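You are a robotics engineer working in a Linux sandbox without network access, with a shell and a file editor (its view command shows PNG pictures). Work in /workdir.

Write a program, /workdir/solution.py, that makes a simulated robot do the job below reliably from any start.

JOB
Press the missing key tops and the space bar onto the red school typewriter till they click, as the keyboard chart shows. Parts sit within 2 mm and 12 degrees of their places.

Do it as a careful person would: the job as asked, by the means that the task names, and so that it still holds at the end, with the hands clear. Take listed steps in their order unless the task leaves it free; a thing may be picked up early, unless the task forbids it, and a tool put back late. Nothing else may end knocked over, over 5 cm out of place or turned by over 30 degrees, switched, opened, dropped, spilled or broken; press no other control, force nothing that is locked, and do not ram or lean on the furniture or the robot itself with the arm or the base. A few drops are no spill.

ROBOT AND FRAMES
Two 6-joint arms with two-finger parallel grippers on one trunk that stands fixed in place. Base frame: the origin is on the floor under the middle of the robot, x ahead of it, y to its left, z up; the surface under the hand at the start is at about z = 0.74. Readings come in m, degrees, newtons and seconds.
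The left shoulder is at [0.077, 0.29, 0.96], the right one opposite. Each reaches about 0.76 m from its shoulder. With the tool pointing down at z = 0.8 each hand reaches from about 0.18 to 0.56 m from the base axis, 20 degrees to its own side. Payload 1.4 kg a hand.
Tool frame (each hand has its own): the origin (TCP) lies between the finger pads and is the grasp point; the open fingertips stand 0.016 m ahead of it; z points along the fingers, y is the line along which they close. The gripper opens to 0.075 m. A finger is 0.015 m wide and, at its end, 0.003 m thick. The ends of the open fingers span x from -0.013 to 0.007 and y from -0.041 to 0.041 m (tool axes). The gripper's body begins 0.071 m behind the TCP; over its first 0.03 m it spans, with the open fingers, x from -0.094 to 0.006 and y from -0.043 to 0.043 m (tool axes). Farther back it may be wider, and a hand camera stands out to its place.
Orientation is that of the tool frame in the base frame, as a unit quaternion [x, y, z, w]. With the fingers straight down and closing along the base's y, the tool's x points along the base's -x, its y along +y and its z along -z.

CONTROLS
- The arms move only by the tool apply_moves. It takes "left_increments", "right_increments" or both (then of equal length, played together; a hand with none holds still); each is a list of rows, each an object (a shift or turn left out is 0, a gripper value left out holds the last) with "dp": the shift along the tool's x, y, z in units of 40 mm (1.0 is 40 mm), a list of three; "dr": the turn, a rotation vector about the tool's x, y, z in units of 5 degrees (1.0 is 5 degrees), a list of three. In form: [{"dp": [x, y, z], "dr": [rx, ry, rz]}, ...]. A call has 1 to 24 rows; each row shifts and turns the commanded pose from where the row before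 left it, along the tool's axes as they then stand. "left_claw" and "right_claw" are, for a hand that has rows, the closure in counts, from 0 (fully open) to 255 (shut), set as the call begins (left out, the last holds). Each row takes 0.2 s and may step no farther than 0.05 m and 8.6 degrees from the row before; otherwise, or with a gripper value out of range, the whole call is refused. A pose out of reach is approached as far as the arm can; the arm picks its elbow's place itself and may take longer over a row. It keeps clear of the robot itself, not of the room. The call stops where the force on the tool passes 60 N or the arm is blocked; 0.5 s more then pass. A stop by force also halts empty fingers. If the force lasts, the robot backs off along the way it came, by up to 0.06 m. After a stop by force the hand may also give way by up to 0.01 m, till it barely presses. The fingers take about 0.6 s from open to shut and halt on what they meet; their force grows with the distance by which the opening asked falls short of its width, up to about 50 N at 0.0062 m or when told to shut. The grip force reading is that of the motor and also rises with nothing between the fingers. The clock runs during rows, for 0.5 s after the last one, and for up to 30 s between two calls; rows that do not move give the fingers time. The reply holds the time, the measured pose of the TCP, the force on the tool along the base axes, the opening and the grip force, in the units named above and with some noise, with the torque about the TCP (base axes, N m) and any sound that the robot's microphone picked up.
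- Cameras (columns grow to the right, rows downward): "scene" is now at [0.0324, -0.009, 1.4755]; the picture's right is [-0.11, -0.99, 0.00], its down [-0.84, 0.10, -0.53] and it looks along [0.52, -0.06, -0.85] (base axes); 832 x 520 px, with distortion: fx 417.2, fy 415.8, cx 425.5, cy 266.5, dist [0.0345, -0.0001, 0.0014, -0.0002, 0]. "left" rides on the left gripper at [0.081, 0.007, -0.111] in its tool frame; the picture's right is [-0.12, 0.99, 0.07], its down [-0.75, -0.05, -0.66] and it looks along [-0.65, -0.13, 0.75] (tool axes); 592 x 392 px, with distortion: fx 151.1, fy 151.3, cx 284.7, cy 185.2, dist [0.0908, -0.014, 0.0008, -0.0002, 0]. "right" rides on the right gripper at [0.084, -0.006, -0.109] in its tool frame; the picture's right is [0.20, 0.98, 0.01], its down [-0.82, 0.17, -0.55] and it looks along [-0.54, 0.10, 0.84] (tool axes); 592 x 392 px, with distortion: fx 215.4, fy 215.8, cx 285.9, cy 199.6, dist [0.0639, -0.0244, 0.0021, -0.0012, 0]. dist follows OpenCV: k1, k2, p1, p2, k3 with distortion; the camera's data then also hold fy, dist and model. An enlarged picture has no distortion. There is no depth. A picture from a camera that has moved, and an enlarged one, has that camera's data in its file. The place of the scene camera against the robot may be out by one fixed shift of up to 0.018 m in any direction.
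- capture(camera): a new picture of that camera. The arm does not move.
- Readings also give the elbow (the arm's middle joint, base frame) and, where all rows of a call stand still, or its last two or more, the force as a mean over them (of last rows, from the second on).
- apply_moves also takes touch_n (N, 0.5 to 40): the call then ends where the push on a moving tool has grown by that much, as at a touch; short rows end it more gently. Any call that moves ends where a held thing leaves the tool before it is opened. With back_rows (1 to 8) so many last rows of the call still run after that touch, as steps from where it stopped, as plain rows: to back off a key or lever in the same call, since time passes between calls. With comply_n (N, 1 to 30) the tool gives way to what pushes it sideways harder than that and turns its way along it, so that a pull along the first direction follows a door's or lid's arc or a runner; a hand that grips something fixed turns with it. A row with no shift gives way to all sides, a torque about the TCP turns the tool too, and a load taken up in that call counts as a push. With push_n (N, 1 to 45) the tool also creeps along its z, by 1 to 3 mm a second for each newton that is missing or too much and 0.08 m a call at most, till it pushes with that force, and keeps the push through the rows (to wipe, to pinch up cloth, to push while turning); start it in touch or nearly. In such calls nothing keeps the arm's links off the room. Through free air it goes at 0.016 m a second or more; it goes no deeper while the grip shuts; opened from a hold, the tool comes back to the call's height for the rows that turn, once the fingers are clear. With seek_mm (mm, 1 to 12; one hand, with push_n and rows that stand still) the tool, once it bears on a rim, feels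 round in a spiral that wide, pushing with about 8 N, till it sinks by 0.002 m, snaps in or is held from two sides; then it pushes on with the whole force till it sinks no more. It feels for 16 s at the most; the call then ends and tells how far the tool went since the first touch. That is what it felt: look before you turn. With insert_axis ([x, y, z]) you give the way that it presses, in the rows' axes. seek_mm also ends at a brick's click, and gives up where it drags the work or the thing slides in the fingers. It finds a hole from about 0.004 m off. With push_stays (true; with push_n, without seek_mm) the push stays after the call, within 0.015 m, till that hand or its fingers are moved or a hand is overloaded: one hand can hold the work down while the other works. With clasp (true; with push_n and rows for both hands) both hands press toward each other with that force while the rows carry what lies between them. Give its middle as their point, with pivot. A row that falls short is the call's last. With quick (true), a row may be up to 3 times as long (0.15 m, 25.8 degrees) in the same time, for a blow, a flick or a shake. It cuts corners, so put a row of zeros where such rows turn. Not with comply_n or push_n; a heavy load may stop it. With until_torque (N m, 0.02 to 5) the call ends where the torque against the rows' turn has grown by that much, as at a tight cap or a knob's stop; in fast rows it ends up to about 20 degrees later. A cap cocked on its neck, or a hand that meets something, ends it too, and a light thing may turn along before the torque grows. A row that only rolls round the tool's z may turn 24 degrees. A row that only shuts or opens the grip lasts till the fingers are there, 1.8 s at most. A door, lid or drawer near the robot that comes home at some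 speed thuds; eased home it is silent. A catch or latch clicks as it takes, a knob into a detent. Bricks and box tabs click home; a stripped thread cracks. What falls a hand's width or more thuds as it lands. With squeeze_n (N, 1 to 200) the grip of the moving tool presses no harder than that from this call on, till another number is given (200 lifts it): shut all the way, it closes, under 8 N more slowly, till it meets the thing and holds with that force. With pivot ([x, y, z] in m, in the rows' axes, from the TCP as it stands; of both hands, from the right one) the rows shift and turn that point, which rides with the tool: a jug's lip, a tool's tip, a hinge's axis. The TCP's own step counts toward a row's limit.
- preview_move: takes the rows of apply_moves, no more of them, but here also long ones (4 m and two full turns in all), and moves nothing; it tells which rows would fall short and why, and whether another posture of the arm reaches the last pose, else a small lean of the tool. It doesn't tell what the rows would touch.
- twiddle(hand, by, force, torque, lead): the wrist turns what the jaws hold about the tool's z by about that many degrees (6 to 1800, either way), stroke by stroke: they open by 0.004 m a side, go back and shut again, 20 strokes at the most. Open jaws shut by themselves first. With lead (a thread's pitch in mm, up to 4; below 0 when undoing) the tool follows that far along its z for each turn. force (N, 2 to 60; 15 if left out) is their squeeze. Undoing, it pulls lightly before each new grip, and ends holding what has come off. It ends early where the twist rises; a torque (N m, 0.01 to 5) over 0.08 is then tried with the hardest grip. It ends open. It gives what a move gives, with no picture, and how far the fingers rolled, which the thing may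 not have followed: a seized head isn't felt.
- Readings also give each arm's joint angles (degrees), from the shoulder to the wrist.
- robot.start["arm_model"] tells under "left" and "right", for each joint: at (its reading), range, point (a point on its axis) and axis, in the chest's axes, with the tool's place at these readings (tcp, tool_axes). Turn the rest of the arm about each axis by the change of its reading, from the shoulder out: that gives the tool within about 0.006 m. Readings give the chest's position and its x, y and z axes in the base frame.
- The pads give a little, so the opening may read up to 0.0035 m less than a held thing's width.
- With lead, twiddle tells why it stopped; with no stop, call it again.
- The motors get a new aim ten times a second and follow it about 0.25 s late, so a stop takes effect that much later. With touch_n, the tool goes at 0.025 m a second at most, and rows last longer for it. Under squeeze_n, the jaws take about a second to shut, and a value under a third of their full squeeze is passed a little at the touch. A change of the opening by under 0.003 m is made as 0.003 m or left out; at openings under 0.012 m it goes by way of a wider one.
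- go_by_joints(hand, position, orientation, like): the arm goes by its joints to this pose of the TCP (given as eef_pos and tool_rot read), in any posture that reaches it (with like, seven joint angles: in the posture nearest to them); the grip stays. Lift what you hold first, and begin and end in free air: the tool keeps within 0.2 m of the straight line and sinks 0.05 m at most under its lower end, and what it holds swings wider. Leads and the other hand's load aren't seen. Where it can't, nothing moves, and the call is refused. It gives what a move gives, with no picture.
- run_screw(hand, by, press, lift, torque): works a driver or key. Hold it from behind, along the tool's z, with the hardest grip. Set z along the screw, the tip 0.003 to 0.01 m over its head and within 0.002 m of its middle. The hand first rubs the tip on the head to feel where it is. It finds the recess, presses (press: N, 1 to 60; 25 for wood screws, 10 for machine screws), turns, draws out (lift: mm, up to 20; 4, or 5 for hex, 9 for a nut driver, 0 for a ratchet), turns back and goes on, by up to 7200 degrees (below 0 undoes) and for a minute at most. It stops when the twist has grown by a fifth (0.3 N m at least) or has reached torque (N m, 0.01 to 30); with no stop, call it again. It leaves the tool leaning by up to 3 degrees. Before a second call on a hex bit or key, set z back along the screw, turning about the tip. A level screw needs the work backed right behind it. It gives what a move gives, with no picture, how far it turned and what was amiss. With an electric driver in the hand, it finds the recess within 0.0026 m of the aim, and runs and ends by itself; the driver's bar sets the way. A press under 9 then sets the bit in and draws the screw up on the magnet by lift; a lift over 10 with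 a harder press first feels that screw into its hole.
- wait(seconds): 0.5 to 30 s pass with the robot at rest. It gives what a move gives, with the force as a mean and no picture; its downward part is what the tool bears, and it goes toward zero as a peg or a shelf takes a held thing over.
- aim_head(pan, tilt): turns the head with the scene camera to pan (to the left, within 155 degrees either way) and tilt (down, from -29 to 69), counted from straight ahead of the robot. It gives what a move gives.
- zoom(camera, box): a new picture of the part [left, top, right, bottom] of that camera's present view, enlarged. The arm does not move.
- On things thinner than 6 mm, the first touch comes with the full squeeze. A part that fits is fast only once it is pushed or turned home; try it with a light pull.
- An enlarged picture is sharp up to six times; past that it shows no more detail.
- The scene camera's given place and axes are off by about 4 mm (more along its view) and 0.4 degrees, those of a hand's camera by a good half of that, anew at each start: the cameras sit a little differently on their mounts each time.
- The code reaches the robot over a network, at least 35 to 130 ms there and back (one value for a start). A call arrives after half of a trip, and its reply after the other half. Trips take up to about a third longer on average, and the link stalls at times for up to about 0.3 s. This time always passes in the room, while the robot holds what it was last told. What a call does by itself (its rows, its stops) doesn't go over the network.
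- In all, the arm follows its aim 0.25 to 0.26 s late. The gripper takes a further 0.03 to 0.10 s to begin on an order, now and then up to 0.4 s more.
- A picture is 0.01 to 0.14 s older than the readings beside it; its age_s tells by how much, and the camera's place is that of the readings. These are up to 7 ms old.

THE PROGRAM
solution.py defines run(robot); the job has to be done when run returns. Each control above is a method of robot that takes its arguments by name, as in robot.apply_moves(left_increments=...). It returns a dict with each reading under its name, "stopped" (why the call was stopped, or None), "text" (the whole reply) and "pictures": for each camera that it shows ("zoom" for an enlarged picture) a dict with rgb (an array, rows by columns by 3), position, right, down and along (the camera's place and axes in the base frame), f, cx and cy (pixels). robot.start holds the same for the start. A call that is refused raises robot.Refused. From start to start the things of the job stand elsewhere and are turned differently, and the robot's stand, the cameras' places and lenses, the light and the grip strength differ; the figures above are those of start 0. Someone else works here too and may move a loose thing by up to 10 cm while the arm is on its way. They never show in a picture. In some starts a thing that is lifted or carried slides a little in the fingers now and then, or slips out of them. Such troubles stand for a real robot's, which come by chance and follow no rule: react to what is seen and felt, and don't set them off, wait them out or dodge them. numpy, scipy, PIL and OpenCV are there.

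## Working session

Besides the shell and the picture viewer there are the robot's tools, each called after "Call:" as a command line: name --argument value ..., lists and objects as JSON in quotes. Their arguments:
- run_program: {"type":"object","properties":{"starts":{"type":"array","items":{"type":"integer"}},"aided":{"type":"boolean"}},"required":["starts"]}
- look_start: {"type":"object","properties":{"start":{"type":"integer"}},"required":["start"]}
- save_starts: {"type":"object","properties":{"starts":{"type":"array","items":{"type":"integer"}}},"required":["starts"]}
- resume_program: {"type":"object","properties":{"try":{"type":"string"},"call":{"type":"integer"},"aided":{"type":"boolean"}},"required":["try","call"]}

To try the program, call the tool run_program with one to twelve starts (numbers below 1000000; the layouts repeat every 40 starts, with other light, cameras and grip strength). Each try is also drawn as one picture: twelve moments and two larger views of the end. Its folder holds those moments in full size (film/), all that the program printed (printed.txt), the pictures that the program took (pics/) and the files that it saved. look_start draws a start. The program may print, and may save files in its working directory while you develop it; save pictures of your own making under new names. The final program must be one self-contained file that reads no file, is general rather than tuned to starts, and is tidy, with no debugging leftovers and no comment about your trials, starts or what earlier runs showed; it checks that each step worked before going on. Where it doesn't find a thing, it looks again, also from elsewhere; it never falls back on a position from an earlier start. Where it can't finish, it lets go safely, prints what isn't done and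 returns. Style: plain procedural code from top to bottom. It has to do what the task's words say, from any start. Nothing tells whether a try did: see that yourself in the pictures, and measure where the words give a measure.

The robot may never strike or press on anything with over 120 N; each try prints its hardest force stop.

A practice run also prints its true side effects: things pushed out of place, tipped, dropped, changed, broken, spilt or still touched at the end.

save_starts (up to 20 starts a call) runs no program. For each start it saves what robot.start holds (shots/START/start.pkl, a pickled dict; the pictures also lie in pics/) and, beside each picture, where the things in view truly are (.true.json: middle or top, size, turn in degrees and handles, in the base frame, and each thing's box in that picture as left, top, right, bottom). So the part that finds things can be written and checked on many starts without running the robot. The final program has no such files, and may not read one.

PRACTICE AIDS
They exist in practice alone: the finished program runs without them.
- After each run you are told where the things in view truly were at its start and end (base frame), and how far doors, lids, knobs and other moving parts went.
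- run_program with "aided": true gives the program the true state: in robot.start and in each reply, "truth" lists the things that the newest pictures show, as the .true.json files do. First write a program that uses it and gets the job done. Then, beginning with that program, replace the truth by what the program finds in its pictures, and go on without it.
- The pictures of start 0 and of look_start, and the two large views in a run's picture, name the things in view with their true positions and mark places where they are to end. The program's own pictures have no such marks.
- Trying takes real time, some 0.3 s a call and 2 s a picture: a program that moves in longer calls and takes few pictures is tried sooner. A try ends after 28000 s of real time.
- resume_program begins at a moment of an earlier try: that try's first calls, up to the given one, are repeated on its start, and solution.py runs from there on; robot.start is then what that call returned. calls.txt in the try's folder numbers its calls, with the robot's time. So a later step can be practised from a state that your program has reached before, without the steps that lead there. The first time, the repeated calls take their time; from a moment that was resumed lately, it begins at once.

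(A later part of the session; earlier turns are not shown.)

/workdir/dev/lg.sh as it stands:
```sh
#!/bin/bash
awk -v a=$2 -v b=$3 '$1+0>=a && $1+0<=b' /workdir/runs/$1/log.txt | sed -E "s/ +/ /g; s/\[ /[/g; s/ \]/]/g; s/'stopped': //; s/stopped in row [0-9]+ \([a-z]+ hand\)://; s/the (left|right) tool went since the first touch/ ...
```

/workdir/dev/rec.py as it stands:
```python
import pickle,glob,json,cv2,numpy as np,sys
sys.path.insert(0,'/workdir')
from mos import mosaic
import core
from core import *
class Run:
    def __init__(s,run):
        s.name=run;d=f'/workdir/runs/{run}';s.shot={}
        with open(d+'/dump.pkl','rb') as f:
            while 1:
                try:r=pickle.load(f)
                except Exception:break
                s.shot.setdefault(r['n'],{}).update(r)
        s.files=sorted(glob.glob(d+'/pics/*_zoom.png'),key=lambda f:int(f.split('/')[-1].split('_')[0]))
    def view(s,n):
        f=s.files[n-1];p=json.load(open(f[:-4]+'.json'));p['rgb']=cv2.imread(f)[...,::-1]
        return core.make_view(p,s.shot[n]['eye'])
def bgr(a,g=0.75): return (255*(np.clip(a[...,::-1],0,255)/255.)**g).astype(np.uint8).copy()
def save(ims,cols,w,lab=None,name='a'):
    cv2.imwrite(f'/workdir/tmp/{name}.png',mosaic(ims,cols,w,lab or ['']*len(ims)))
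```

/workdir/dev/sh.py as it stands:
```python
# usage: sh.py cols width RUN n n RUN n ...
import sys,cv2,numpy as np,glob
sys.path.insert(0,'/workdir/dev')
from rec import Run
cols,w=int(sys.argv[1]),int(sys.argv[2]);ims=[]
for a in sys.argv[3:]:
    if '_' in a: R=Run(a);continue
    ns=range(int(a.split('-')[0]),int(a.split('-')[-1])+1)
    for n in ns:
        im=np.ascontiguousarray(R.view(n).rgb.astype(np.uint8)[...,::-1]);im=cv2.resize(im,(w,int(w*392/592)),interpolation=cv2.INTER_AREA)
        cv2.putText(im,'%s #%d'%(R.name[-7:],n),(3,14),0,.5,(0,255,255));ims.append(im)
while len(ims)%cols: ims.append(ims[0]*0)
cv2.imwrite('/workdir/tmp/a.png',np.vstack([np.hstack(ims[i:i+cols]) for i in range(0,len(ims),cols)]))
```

View /workdir/tmp/a.png

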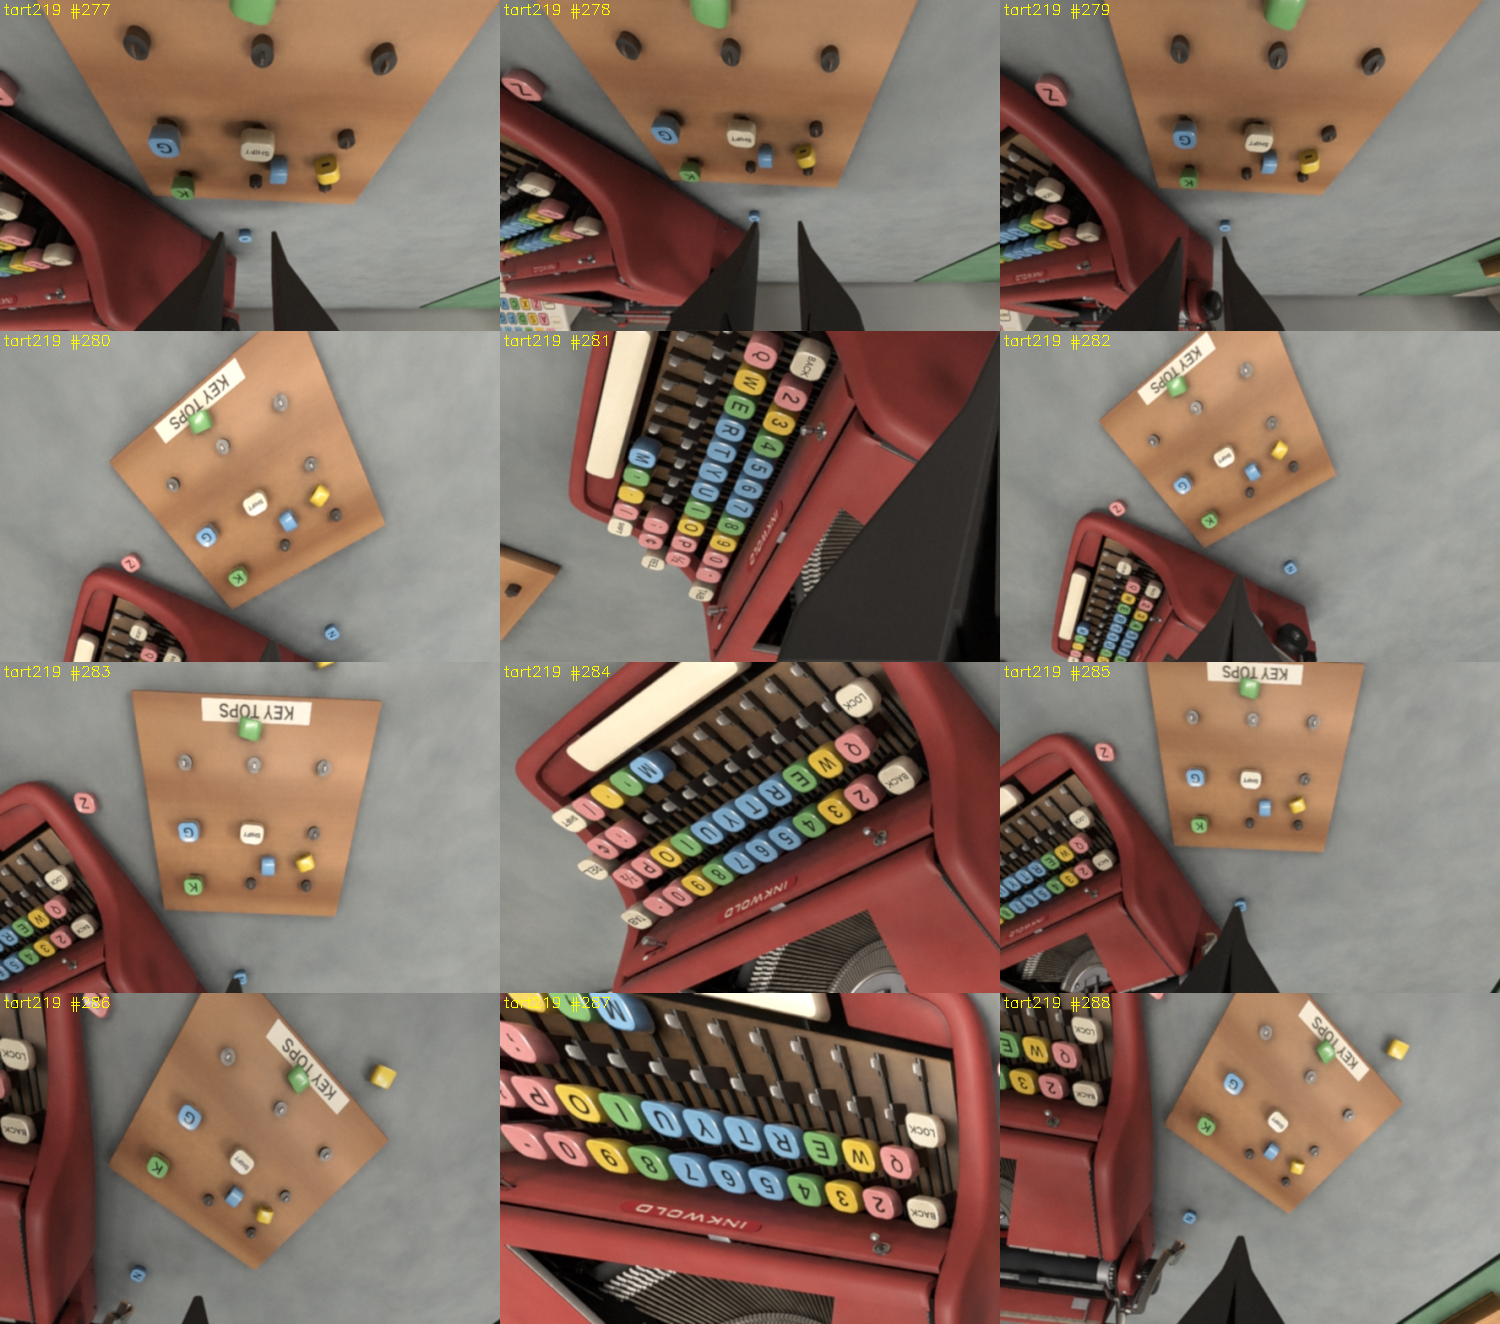

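```bash
cd /workdir && python3 dev/sh.py 4 400 047_start219 147 159 171 183 194 206 207 214-217 224-226 ; dev/lg.sh 047_start219 525 612 170 | grep -v knob
```

```text
 525.6 overlook left #206 (24, 24, 0, 0, 0.21) [-8.8, 1.0, 10.9]
 525.6 slid [675.26 -26.89 752.9] -69.27 #206 (24, 24, 0, 0, 0.21) [-8.8, 1.0, 10.9] ([0.666, -0.016, 0.818], -67.0)
 525.6 STROKES [675.26 -26.89 752.9] -69.27 [('left', 10, -12)] 70.18 107.56
 532.7 overlook left #207 (24, 24, 0, 0, 0.23) [-0.4, 0.5, 0.4]
 539.0 LOST #210 (3, 3, 0, 0, 0.34) None
 540.3 LOST #211 (0, 0, 0, 0, inf) None
 541.6 LOST #212 (0, 0, 0, 0, inf) None
 543.0 LOST #213 (0, 0, 0, 0, inf) None
 544.1 at handle [1.45 -139.5 29.25] 40.0 [1.15 -0.12 1.31] [5.1, -2.7, -1.5] #213 (0, 0, 0, 0, inf) None
 547.3 hold #215 9.6 [-2.8, 1.2, 0.8]
 548.6 haul 10 [-0.3 -0.4 0.1] [-0.05 0.18 -0.05] 9.6 [-3.2, 0.9, -0.6] -0.1
 549.5 haul 10 [-16.99 -0.28 -1.48] [-3.55 -1.98 1.18] 10.2 [13.8, -5.0, -3.9] 2.1
 550.6 haul 10 [-29.39 -1.53 0.93] [-6.24 -2.55 2.71] 10.2 [13.7, -2.5, -12.9] 2.9
 551.5 haul 10 [-39.58 -3.91 0.28] [-8.38 -2.43 4.33] 10.2 [14.3, -1.0, -10.6] 2.2
 552.4 haul 9 [-48.66 -6.09 -0.79] [-10.57 -2.68 6.56] 10.5 [20.9, -2.7, -10.0] 2.9
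 553.5 haul 9 [-63.61 -15.85 5.73] [-14.36 -1.75 8.11] 11.1 [27.0, 1.7, -12.7] 3.0
 554.5 haul 8 [-69. -23.71 10.86] [-16.78 0.05 9.12] 11.1 [27.1, 3.8, -12.4] 3.3
 555.6 haul 8 [-79.08 -28.12 14.01] [-19.67 0.9 9.38] 11.4 [29.1, 4.0, -23.5] 9.7
 556.6 haul 7 [-78.23 -30.17 17.57] [-20.34 2.32 9.48] 10.5 [27.7, 4.0, -20.0] 5.8
 557.5 haul 6 [-84.33 -28.53 17.22] [-21.44 2.06 9.8] 10.5 [31.1, 4.6, -19.4] 9.2
 558.7 haul 5 [-90.57 -24.9 16.02] [-22.92 1.36 10.34] 10.8 [33.7, 2.1, -23.3] 17.4
 559.8 haul 4 [-96.34 -22.86 17.84] [-24.65 1.7 10.37] 10.8 [34.6, 2.9, -22.3] 22.3
 564.3 eased 9.9 [3.9, -2.1, -7.0] [0.02, 0.31, -0.25]
 571.2 overlook left #216 (24, 24, 0, 0, 0.22) [-3.5, 4.3, -2.3]
 571.2 slid [567.85 -36.67 752.26] -76.62 #216 (24, 24, 0, 0, 0.22) [-3.5, 4.3, -2.3] ([0.56, -0.022, 0.818], -74.0)
 571.2 STROKES [567.85 -36.67 752.26] -76.62 [('left', 3, -4)] 66.98 114.2
 577.6 overlook left #217 (24, 24, 0, 0, 0.21) [-2.0, 2.1, -0.3]
 588.0 at handle [3.98 -139.5 31.12] 20.0 [0.97 -0.13 1.21] [1.3, -2.1, 0.3] #223 (13, 14, 0, 0, 0.1) [-0.1, -0.0, 0.1]
 591.3 hold #225 9.6 [1.7, -0.8, 2.2]
 592.5 haul 3 [0.7 0.6 -0.3] [-0.09 0.07 0.02] 9.6 [0.8, 0.5, 1.6] 0.3
 593.5 haul 3 [-15.11 3.19 -0.44] [-2.83 -2.08 0.02] 9.9 [10.0, -4.9, -6.1] 1.7
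 594.4 haul 3 [-28.76 6.33 0.35] [-5.71 -3.33 0.2] 9.9 [8.1, 3.1, -11.4] 1.5
 595.4 haul 3 [-41.15 10.26 -0.4] [-8.81 -4.36 0.71] 10.2 [16.7, -3.2, -11.2] 2.3
 596.3 haul 3 [-52.6 13.77 0.54] [-11.55 -5.06 1.52] 10.2 [14.0, -0.4, -14.5] 1.9
 597.3 haul 2 [-62.09 15.89 0.95] [-13.88 -5.89 2.71] 10.2 [20.7, -3.6, -12.4] 2.2
 598.4 haul 2 [-78.15 10.07 6.02] [-17.57 -4.92 5.55] 10.5 [28.4, 0.0, -19.3] 3.7
 599.4 haul 1 [-86.13 3.1 9.09] [-19.61 -3.7 8.31] 10.2 [28.1, 3.0, -15.6] 3.0
 604.0 eased 10.2 [2.6, 2.4, -5.2] [-0.24, 0.19, -0.08]
 610.7 overlook left #226 (24, 24, 0, 0, 0.19) [-6.5, 9.4, -1.0]
 610.7 slid [533.43 -31.98 752.23] -80.58 #226 (24, 24, 0, 0, 0.19) [-6.5, 9.4, -1.0] ([0.524, -0.019, 0.818], -78.0)
 610.7 STROKES [533.43 -31.98 752.23] -80.58 [] 33.25 117.09
 610.7 PART space bar right 35.0 90.0 10.0 [8. -124.6] 117.23
```

View /workdir/tmp/a.png

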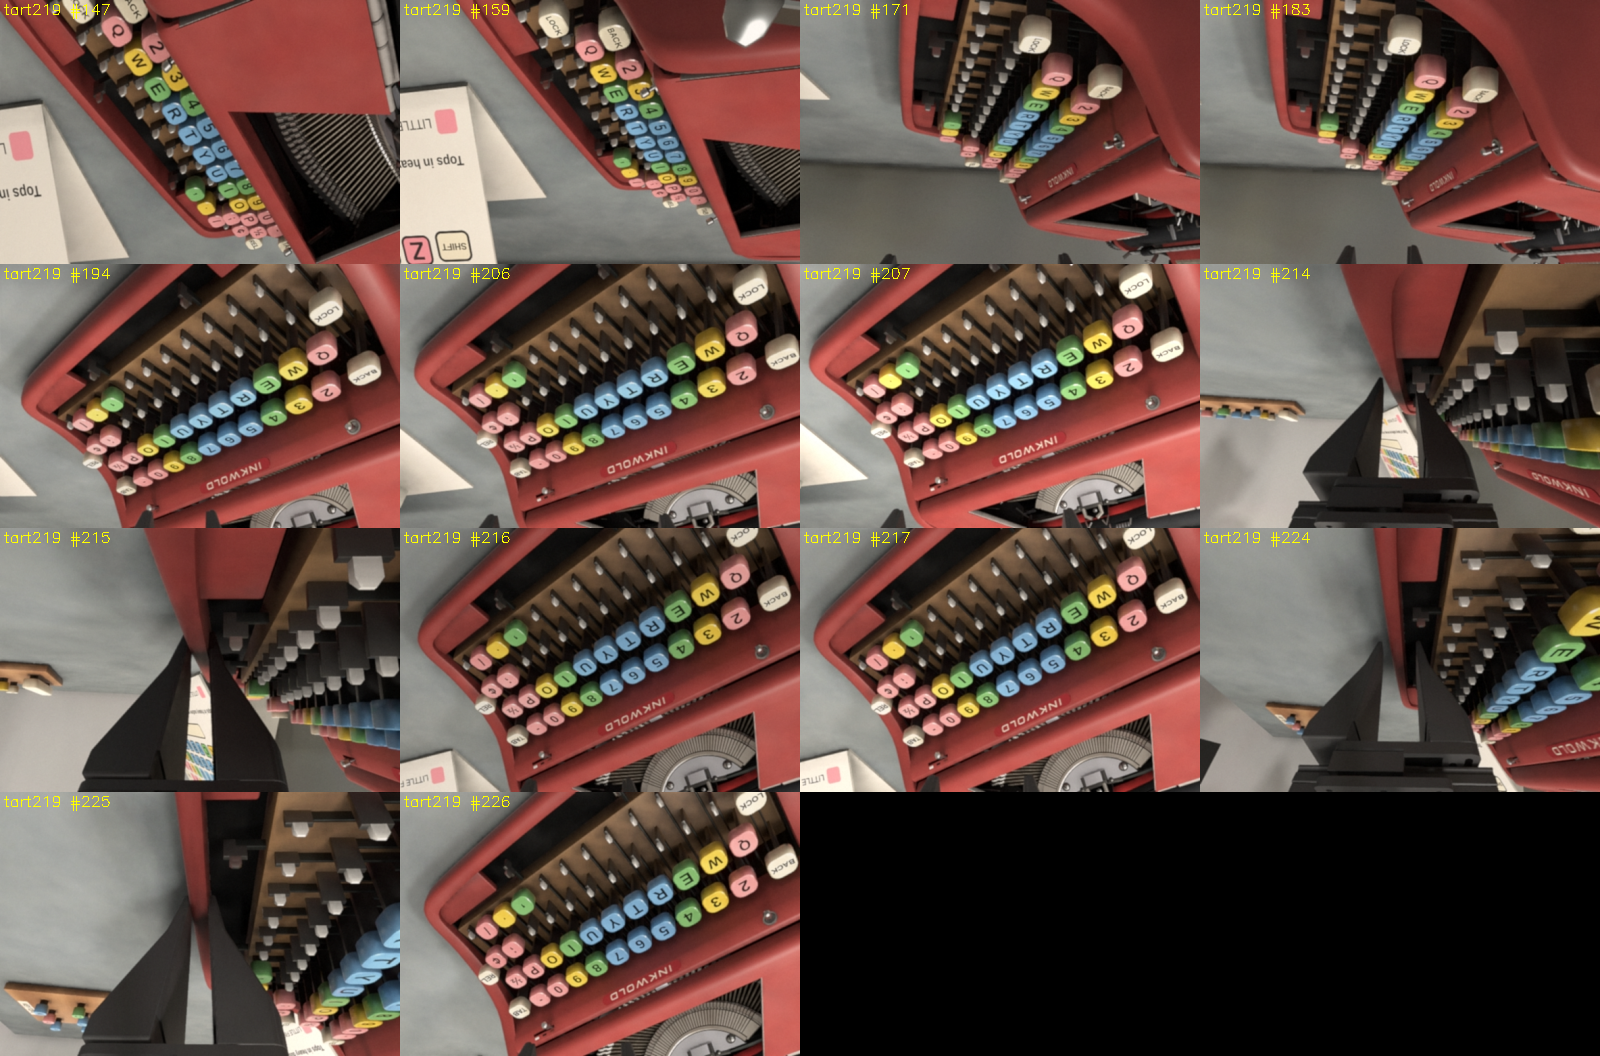

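View /workdir/runs/047_start219/film.png

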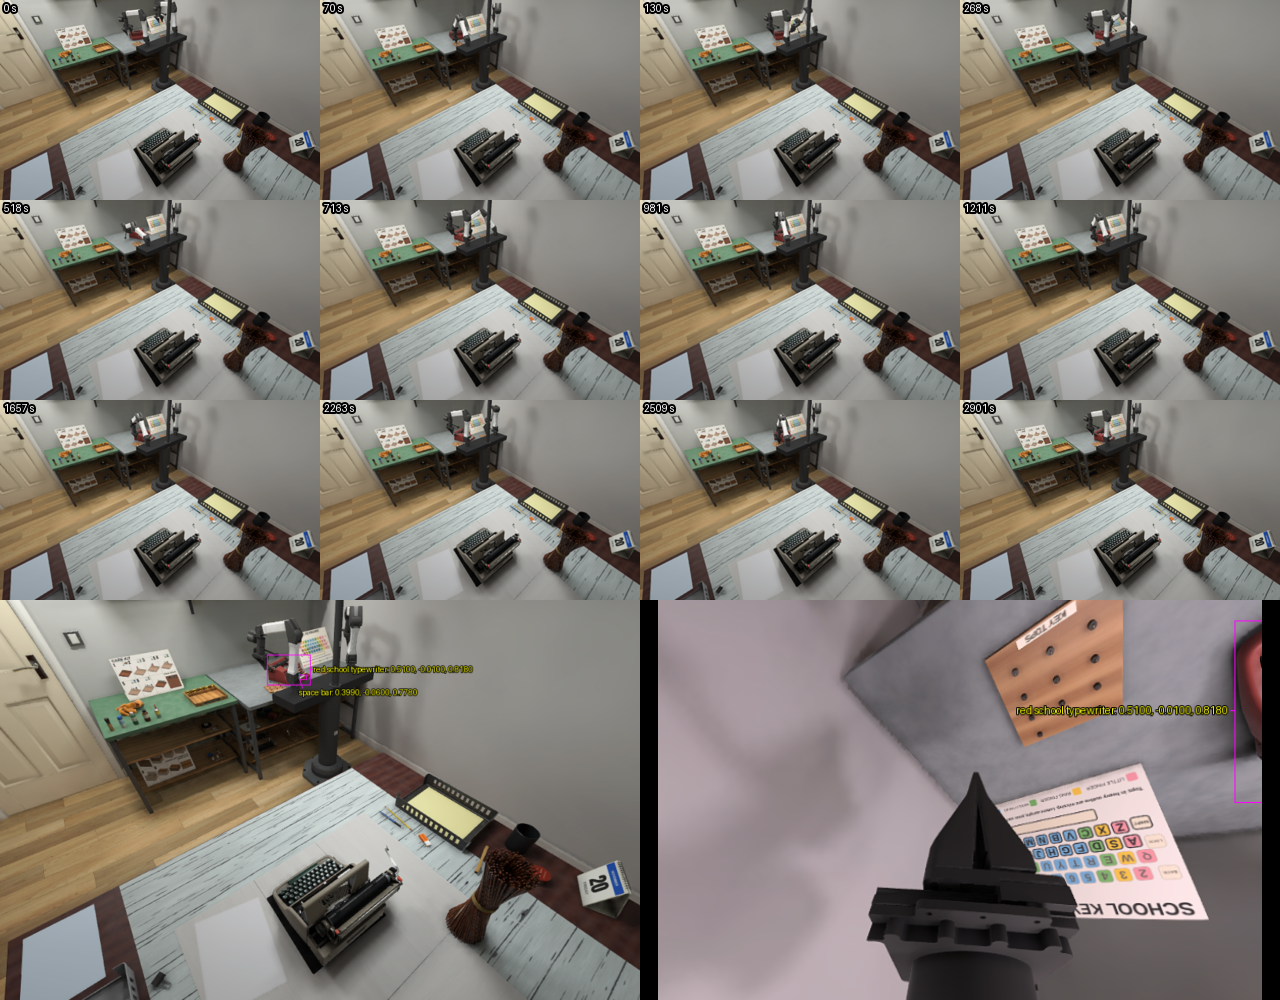

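```bash
cd /workdir && cat > dev/th.py <<'EOF'
import pickle,sys,numpy as np
f=open('/workdir/runs/%s/dump.pkl'%sys.argv[1],'rb'); last={}
hi=int(sys.argv[2]) if len(sys.argv)>2 else 10**9
while True:
    try: d=pickle.load(f)
    except Exception: break
    if d['n']>hi: break
    for t in d.get('truth') or []:
        k=t['name']
        if 'rack' in k or 'shift' in k: k+=str(t['centre'][1]>0)
        if 'typew' in k: continue
        c=np.array(t['centre'])
        if k in last and np.linalg.norm(c-last[k][1])>0.004: print(k,last[k][0],last[k][1],'->',d['n'],c)
        last[k]=(d['n'],c)
EOF
python3 dev/th.py 047_start219 290 | head -30; dev/lg.sh 047_start219 274 420 170 | grep -v -E "LOST|overlook"
```

```text
letter s key top 125 [0.483 0.231 0.764] -> 126 [0.482 0.23  0.768]
letter d key top 125 [0.393 0.202 0.764] -> 126 [0.392 0.201 0.769]
letter l key top 125 [0.443 0.239 0.764] -> 126 [0.441 0.238 0.769]
letter v key top 125 [0.403 0.248 0.764] -> 126 [0.401 0.247 0.77 ]
letter s key top 135 [0.482 0.23  0.768] -> 136 [0.472 0.231 0.761]
letter d key top 135 [0.392 0.201 0.769] -> 136 [0.381 0.21  0.76 ]
letter g key top 135 [0.423 0.147 0.767] -> 136 [0.426 0.151 0.764]
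letter l key top 135 [0.442 0.238 0.769] -> 136 [0.36  0.263 0.751]
letter z key top 135 [0.383 0.155 0.768] -> 136 [0.391 0.08  0.749]
letter v key top 135 [0.401 0.246 0.771] -> 136 [0.467 0.202 0.76 ]
space bar 232 [ 0.421 -0.38   0.765] -> 233 [ 0.401 -0.059  0.823]
space bar 233 [ 0.401 -0.059  0.823] -> 234 [ 0.407 -0.06   0.792]
space bar 234 [ 0.407 -0.06   0.792] -> 235 [ 0.409 -0.059  0.788]
space bar 235 [ 0.409 -0.059  0.788] -> 236 [ 0.409 -0.059  0.781]
 274.1 slid [571.89 -92.82 740.19] 16.47 #146 (23, 23, 0, 0, 0.26) [-8.6, 7.9, -3.5] ([0.569, -0.096, 0.818], 19.0)
 274.1 STROKES [571.89 -92.82 740.19] 16.47 [('left', 10, -35), ('right', 8, -34), ('left', 7, -22)] 131.3 64.62
 295.7 knob #148 0.74 [4. -5. 0.]
 297.9 knob #149 0.74 [-1. -7. 0.]
 300.0 knob #150 0.74 [2. -7. 0.]
 300.0 knob off [1.57 -5.82 7.39] 2.18 2.51 0.76
 308.4 at handle [-153.58 87.5 104.9] 65.0 [3.21 0.95 -4.51] [-24.8, 0.6, 8.9] #156 (0, 0, 0, 0, inf) None
 311.6 hold #158 33.3 [-15.2, -0.1, 0.9]
 312.7 haul 10 [-0.3 0.1 0.1] [-0.06 0.01 -0.1] 33.0 [-17.6, 2.8, 4.3] -0.1
 313.7 haul 10 [9.28 11.44 8.34] [2.19 2.21 -1.7] 33.9 [-26.0, -10.0, 2.4] -0.4
 314.6 haul 10 [16.6 20.49 17.97] [4.41 4.65 -3.11] 33.9 [-32.7, -7.5, -2.4] 0.6
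 315.7 haul 9 [22.38 26.96 25.45] [6.55 7.46 -4.16] 33.6 [-36.6, -6.4, -2.4] 3.1
 316.8 haul 8 [30.4 29.51 42.26] [10.01 10.21 -1.45] 34.5 [-41.6, 0.6, -1.7] 1.1
 318.2 ! {' the force on the tool passed its limit at 60 N (the readings are from after the stop); '}
 318.2 haul 8 [0. 0. 0.] [0. 0. 0.] 34.5 [-10.4, 2.1, -2.7] -1.1
 318.9 eased 34.5 [-8.4, -1.1, 1.5] [-0.12, -0.7, -0.72]
 325.6 slid [596.7 -76.04 757.39] 10.68 #159 (23, 23, 0, 0, 0.31) [25.3, 29.4, -0.7] ([0.583, -0.078, 0.818], 12.0)
 325.6 STROKES [596.7 -76.04 757.39] 10.68 [('left', 10, -35), ('right', 8, -34), ('left', 8, -18)] 128.66 71.87
 337.8 knob #161 0.73 [0. -5. 0.]
 339.9 knob #162 0.74 [-3. -7. 0.]
 342.1 knob #163 0.75 [-1. -7. 0.]
 342.1 knob off [-1.39 -5.94 5.71] 1.36 1.63 0.8
 349.5 blocked at 0 [-33.4, 7.4, 15.9]
 349.5 at handle [-153.58 87.5 104.9] 65.0 [5.16 -0.49 -7.08] [-33.4, 7.4, 15.9] #168 (0, 0, 0, 0, inf) None
 352.5 hold #170 33.3 [-15.3, 1.0, 1.3]
 353.7 haul 10 [0. -0.1 0.] [0. 0. -0.] 33.0 [-15.0, -0.7, 3.8] 0.0
 354.7 haul 10 [10.41 9.12 7.48] [1.85 1.87 -1.59] 33.9 [-29.8, -10.1, 5.7] -0.7
 355.7 haul 10 [18.1 15.93 18.82] [3.97 4.28 -2.76] 33.6 [-37.8, -1.9, 1.1] 1.5
 356.6 haul 9 [22.99 19.41 28.62] [6.39 7.07 -3.43] 33.6 [-41.4, 7.9, 0.2] 4.8
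 357.8 haul 8 [29.93 20.44 42.28] [8.66 9.61 -1.77] 34.2 [-37.8, 7.3, -1.7] 6.7
 358.9 haul 7 [30.28 8.68 52.68] [7.99 10.45 3.83] 33.6 [-32.9, 4.3, -3.3] 11.3
 359.9 haul 6 [33.67 -2.04 58.22] [5.11 12.08 8.5] 33.6 [-30.9, 1.7, -4.6] 14.7
 361.0 haul 5 [34.85 -15.62 61.77] [1.16 13.28 11.47] 33.3 [-33.0, 3.8, -2.3] 17.7
 362.0 haul 4 [32.39 -29.3 64.48] [-3.04 14.27 12.24] 33.3 [-37.9, 9.3, -0.1] 19.3
 362.9 haul 3 [28.98 -39.73 68.86] [-6.28 14.96 10.83] 33.6 [-35.0, 9.7, -0.1] 17.2
 363.9 haul 2 [25.01 -46.96 72.41] [-8.82 15.8 7.79] 33.9 [-39.5, 16.7, 1.6] 16.9
 364.8 haul 1 [20.59 -52.89 75.03] [-10.35 16.53 3.89] 33.9 [-38.7, 16.4, 3.5] 17.4
 365.8 haul 0 [15.32 -59.51 77.25] [-11.18 17.22 0.1] 33.9 [-33.7, 18.2, -1.7] 17.8
 369.9 eased 33.9 [-40.5, 13.1, 10.8] [-0.69, -3.34, -0.06]
 376.8 slid [723.03 -43.96 756.32] -16.29 #171 (22, 22, 0, 0, 0.34) [4.0, 13.7, 0.5] ([0.712, -0.041, 0.818], -15.0)
 376.8 STROKES [723.03 -43.96 756.32] -16.29 [('left', 2, 0), ('right', 9, -34), ('left', 8, -18), ('left', 5, -20)] 134.59 83.69
 393.3 knob #173 0.74 [-5. 1. 0.]
 395.4 knob #174 0.75 [-9. 2. 0.]
 397.6 knob #175 0.74 [-7. 1. 0.]
 397.6 knob off [-6.99 1.2 -2.46] 1.98 2.05 0.34
 404.8 ! {' the force on the tool passed its limit at 66 N (the readings are from after the stop); '}
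 404.8 blocked at 0 [1.9, -0.2, -1.2]
 404.8 at handle [-153.58 87.5 104.9] 65.0 [12.28 -1.64 -10.1] [1.9, -0.2, -1.2] #180 (0, 0, 0, 0, inf) None
 407.8 hold #182 33.3 [0.2, 0.5, -0.1]
 409.0 haul 2 [0. -0.2 0.1] [0.09 -0.17 -0.04] 33.0 [1.8, -2.2, 0.3] -0.1
 409.9 haul 1 [-5.28 7.76 -2.3] [1.01 -2.47 -1.02] 33.0 [21.5, -10.3, -7.3] 3.4
 411.6 ! {' the held thing left the tool; '}
 411.6 haul 0 [0. 0. 0.] [0. -0. 0.] 0.0 [2.0, -1.1, -1.8] 6.4
 411.6 eased 0.0 [2.0, -1.1, -1.8] [0.0, 0.03, 0.02]
 418.4 slid [707.24 -39.95 755.19] -16.13 #183 (20, 20, 0, 0, 0.33) [-6.1, -4.1, 6.6] ([0.698, -0.034, 0.818], -15.0)
 418.4 STROKES [707.24 -39.95 755.19] -16.13 [('right', 9, -37), ('left', 8, -18), ('left', 4, -17)] 105.24 92.65
```

```bash
cd /workdir && python3 dev/sh.py 3 530 047_start97 120 121 123 ; cp tmp/a.png tmp/b.png; python3 dev/sh.py 4 400 047_start177 446 449-459; dev/lg.sh 047_start177 1078 1150 200; python3 dev/th.py 047_start177 | grep "letter s"
```

```text
1078.5 inspect #445 0.97 [-0.12 -0.04 0.] -0.04
1078.5 SEATED D True
1078.5 PART S left 35.0 0.0 24.0 [-61.91 -86.35] 43.3
1083.3 approach 35 #446 (1, 1, 55, 55, 0.29) [-1.4, 4.8, -4.5]
1083.3 inspect #446 0.97 [-0.18 0.22 0.] 0.19
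1085.2 align 9 [-2.13 -0.4 1.33] [-0.07 0.04 -0.23] #447 (1, 1, 53, 53, 0.29) [2.2, 0.2, -0.5] m1 a0
1086.7 align 0 [-1.23 0.81 0.1] [0.04 0.05 -0.3] #448 (1, 1, 51, 52, 0.3) [0.7, -0.5, -0.2] m1 a0
1088.3 align 0 [0.48 0.42 0.08] [-0.06 -0.35 0.15] #449 (1, 1, 50, 51, 0.3) [0.0, -0.0, 0.3] m1 a1
1089.8 align 0 [0.68 0.71 0.15] [0.1 0.04 0.02] #450 (1, 1, 50, 51, 0.3) [-0.0, -0.1, 0.1] m1 a2
1091.3 align 0 [0.28 0.26 -0.35] [0.1 0.06 -0.07] #451 (1, 1, 51, 52, 0.29) [-0.2, -0.6, -0.0] m1 a3
1093.7 gripped 13.6 13.43 6.1 [2.56 0.15 11.48] [0.04 0.05 0.01] #452 (0, 0, 50, 51, 0.31) [-0.1, -0.2, 0.1]
1098.3 ! {' the held thing left the tool; ', 'heard': 'thud'}
1098.3 SETBACK it slipped from the fingers
1098.3 FETCH S [160.3 498.8 933.]
1105.3 LOST #459 (0, 0, 0, 0, inf) None
1105.3 seek #461 0.41 [-243.23 70.28 16.86] [75.29 473.78 755.56] ([0.077, 0.455, 0.743], -27.0, 90)
1110.9 ! {'left hand out of reach, ': "row 7 (row 7: the arm would meet the robot's body; short by 0.001 m and 4.0 degrees)"}
1112.2 ! {'left hand out of reach, ': "row 1 (row 1: the arm would meet the robot's body; short by 0.003 m and 6.0 degrees)"}
1112.2 seek #470 0.01 [166.45 -98.16 3.17] [43.51 487.08 780.14] ([0.077, 0.455, 0.743], -27.0, 90)
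1112.2 SETBACK it fell and was not found
1114.8 FETCH S [76.33 476.82 755.09]
1121.2 LOST #478 (0, 0, 0, 0, inf) None
1121.2 seek #479 0.11 [72.24 38.29 -11.01] [79.49 646.08 769.91] ([0.077, 0.455, 0.743], -27.0, 90)
1121.2 SETBACK it fell and was not found
1121.2 FETCH S [76.33 476.82 755.09]
1123.7 LOST #481 (0, 0, 0, 0, inf) None
1127.0 LOST #484 (0, 0, 0, 0, inf) None
1129.8 LOST #487 (0, 0, 0, 0, inf) None
1129.8 seek #488 0.04 [76.38 -70.6 -12.99] [-15.82 571.56 769.44] ([0.077, 0.455, 0.743], -27.0, 90)
1129.8 SETBACK it fell and was not found
1129.8 FETCH S [76.33 476.82 755.09]
1132.7 ! {'left hand out of reach, ': "row 8 (row 8: the arm would meet the robot's body; short by 0.025 m and 8.0 degrees)"}
1135.0 ! {'left hand out of reach, ': "row 1 (row 1: the arm would meet the robot's body; short by 0.005 m and 0.0 degrees)"}
1138.2 ! {'left hand out of reach, ': "row 6 (row 6: the arm would meet the robot's body; short by 0.009 m and 3.0 degrees)"}
1141.5 ! {'left hand out of reach, ': "row 6 (row 6: the arm would meet the robot's body; short by 0.013 m and 5.0 degrees)"}
1142.9 SETBACK the hand did not get there
1142.9 FETCH S [76.33 476.82 755.09]
letter s key top 89 [0.044 0.559 0.756] -> 90 [0.385 0.354 0.836]
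letter s key top 91 [0.385 0.354 0.836] -> 92 [0.38  0.359 0.796]
letter s key top 92 [0.38  0.359 0.796] -> 93 [0.379 0.36  0.789]
letter s key top 94 [0.379 0.36  0.789] -> 95 [0.378 0.359 0.783]
letter s key top 109 [0.378 0.359 0.78 ] -> 110 [0.013 0.711 0.81 ]
letter s key top 111 [0.013 0.711 0.81 ] -> 112 [0.019 0.711 0.774]
letter s key top 112 [0.019 0.711 0.774] -> 113 [0.02  0.707 0.773]
letter s key top 113 [0.02  0.707 0.773] -> 114 [0.02  0.708 0.764]
letter s key top 116 [0.02  0.707 0.765] -> 117 [0.021 0.708 0.759]
letter s key top 452 [0.021 0.707 0.756] -> 453 [0.077 0.455 0.743]
letter s key top 582 [0.077 0.455 0.743] -> 583 [0.089 0.436 0.743]
```

View /workdir/tmp/b.png

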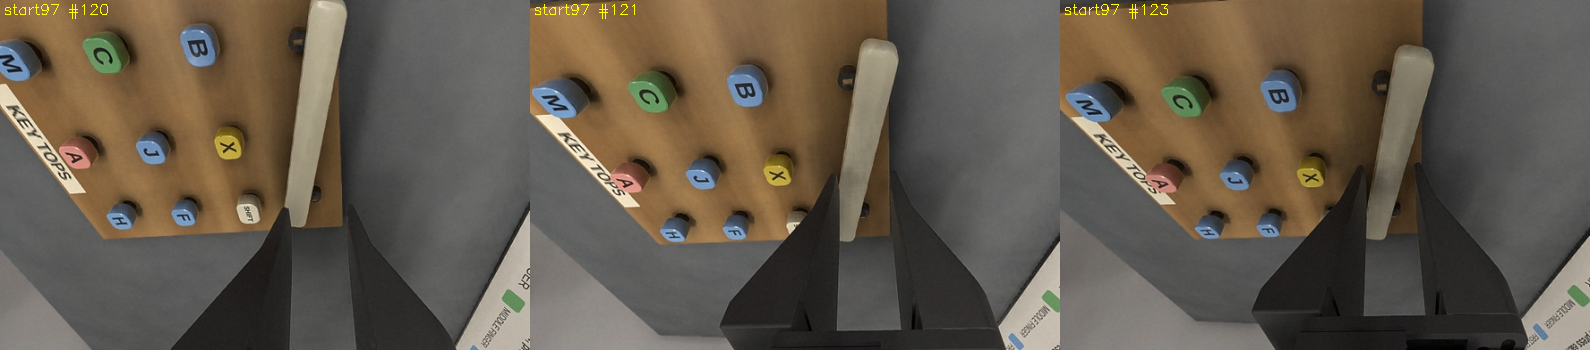

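View /workdir/tmp/a.png

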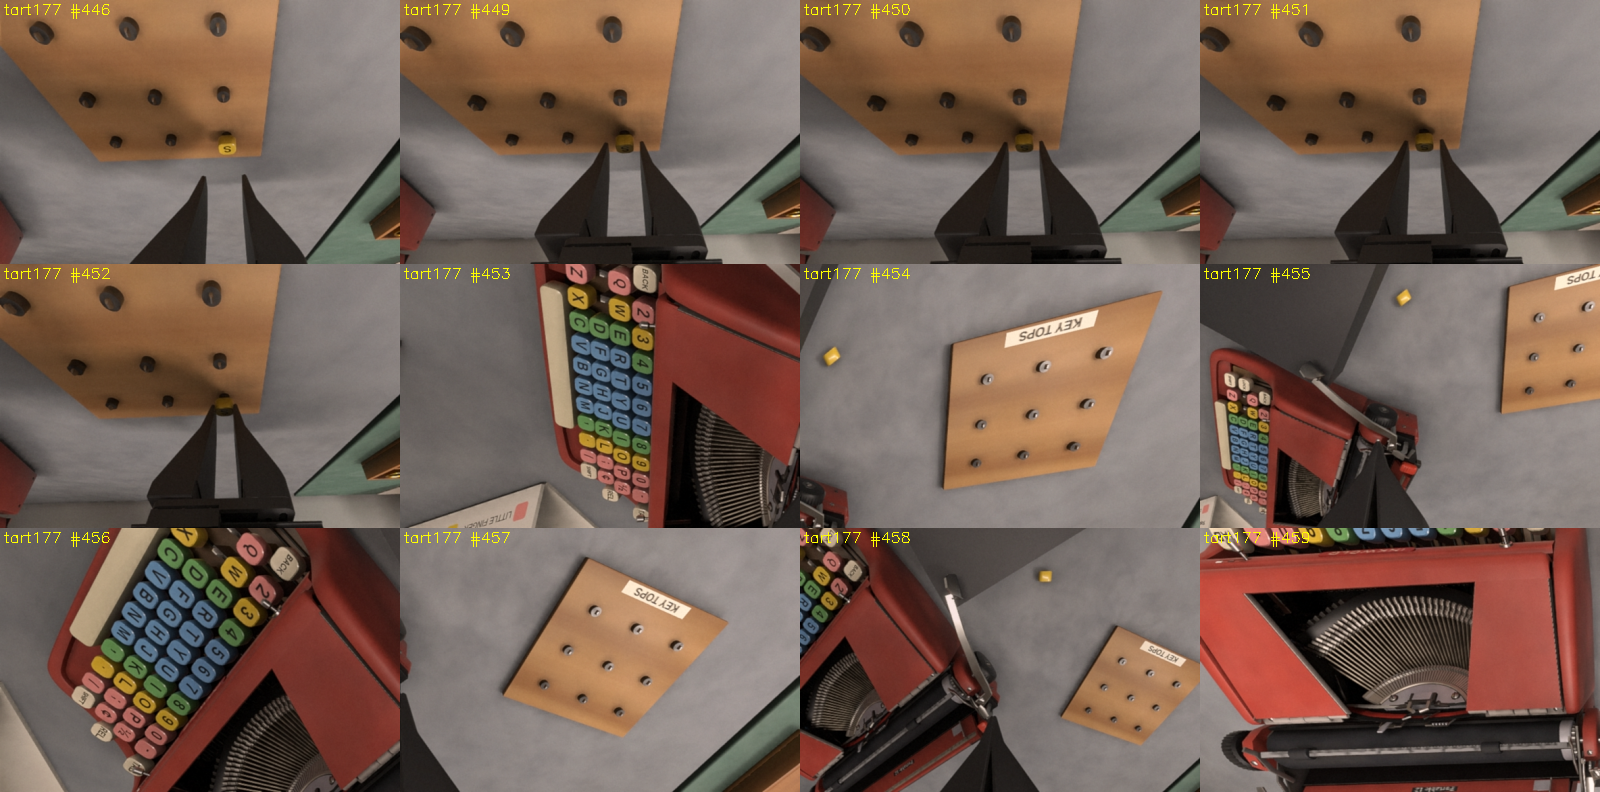

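```bash
cd /workdir && grep -B6 -A3 "passed its limit" runs/047_start177/log.txt | cut -c1-200; python3 - <<'EOF'
import glob,pickle,numpy as np,re
seen={}
for d in sorted(glob.glob('runs/0[3-4]*_start*')):
    L=int(d.split('start')[1])%40
    if L in seen: continue
    try: f=open(d+'/dump.pkl','rb')
    except: continue
    for i in range(200):
        try: e=pickle.load(f)
        except Exception: break
        T=e.get('truth') or []
        b=[t for t in T if 'space' in t['name']]; r=[t for t in T if t['name'] in('letter j key top',)]
        if b and r:
            b,r=b[0],r[0]; a=np.radians(r['yaw']); v=np.subtract(b['centre'],r['centre'])*1000
            seen[L]=((b['yaw']-r['yaw']+90)%180-90, round(v[0]*np.cos(a)+v[1]*np.sin(a)), round(-v[0]*np.sin(a)+v[1]*np.cos(a))); break
print(sorted(seen.items()))
EOF
```

```text
1185.5   ! {'left hand out of reach, ': "row 9 (row 9: the arm would meet the robot's body; short by 0.025 m and 7.0 degrees)"}
1186.4   ! {'left hand out of reach, ': "row 1 (row 1: the arm would meet the robot's body; short by 0.009 m and 0.0 degrees)"}
1187.6   ! {'left hand out of reach, ': "row 3 (row 3: the arm would meet the robot's body; short by 0.005 m and 0.0 degrees)"}
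1188.4   ! {'left hand out of reach, ': "row 1 (row 1: the arm would meet the robot's body; short by 0.009 m and 0.0 degrees)"}
1190.1   ! {'left hand out of reach, ': "row 5 (row 5: the arm would meet the robot's body; short by 0.01 m and 4.0 degrees)"}
1190.9   ! {'left hand out of reach, ': "row 1 (row 1: the arm would meet the robot's body; short by 0.009 m and 0.0 degrees)"}
1193.0   ! {'stopped': 'stopped in row 6 (left hand): the force on the tool passed its limit at 74 N (the readings are from after the stop); ', 'left hand out of reach, ': "row 5 (row 5: the arm would
1193.0 SETBACK the hand did not get there
1193.0 FETCH S [ 47.76 484.78 761.58]
1197.2   LOST #534 (1, 7, 90, 90, 0.16) None
[(0, (0.0, 0, 83)), (1, (0.0, 0, 78)), (2, (0.0, 0, 83)), (3, (0.0, 1, 80)), (4, (0.0, -1, 80)), (5, (0.0, 0, 79)), (6, (0.0, 0, 80)), (7, (0.0, -1, 81)), (8, (0.0, 0, 79)), (9, (0.0, -1, 83)), (10, (0.0, 0, 79)), (11, (0.0, 0, 78)), (12, (0.0, -1, 82)), (13, (0.0, 0, 82)), (14, (0.0, 0, 82)), (15, (0.0, -1, 80)), (16, (0.0, 0, 82)), (17, (-13.0, 0, 79)), (18, (0.0, 0, 83)), (19, (0.0, 1, 82)), (20, (0.0, 0, 83)), (21, (0.0, 0, 80)), (22, (0.0, 0, 81)), (23, (0.0, 0, 83)), (24, (0.0, -1, 77)), (25, (0.0, -1, 78)), (26, (0.0, -1, 82)), (27, (0.0, 0, 81)), (28, (0.0, 0, 78)), (29, (0.0, -1, 79)), (30, (0.0, -1, 80)), (31, (0.0, 1, 78)), (32, (0.0, -1, 82)), (33, (0.0, -1, 82)), (34, (0.0, 0, 83)), (35, (0.0, 0, 79)), (36, (0.0, 1, 78)), (37, (0.0, 0, 81)), (38, (0.0, 1, 80)), (39, (0.0, 0, 79))]
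```

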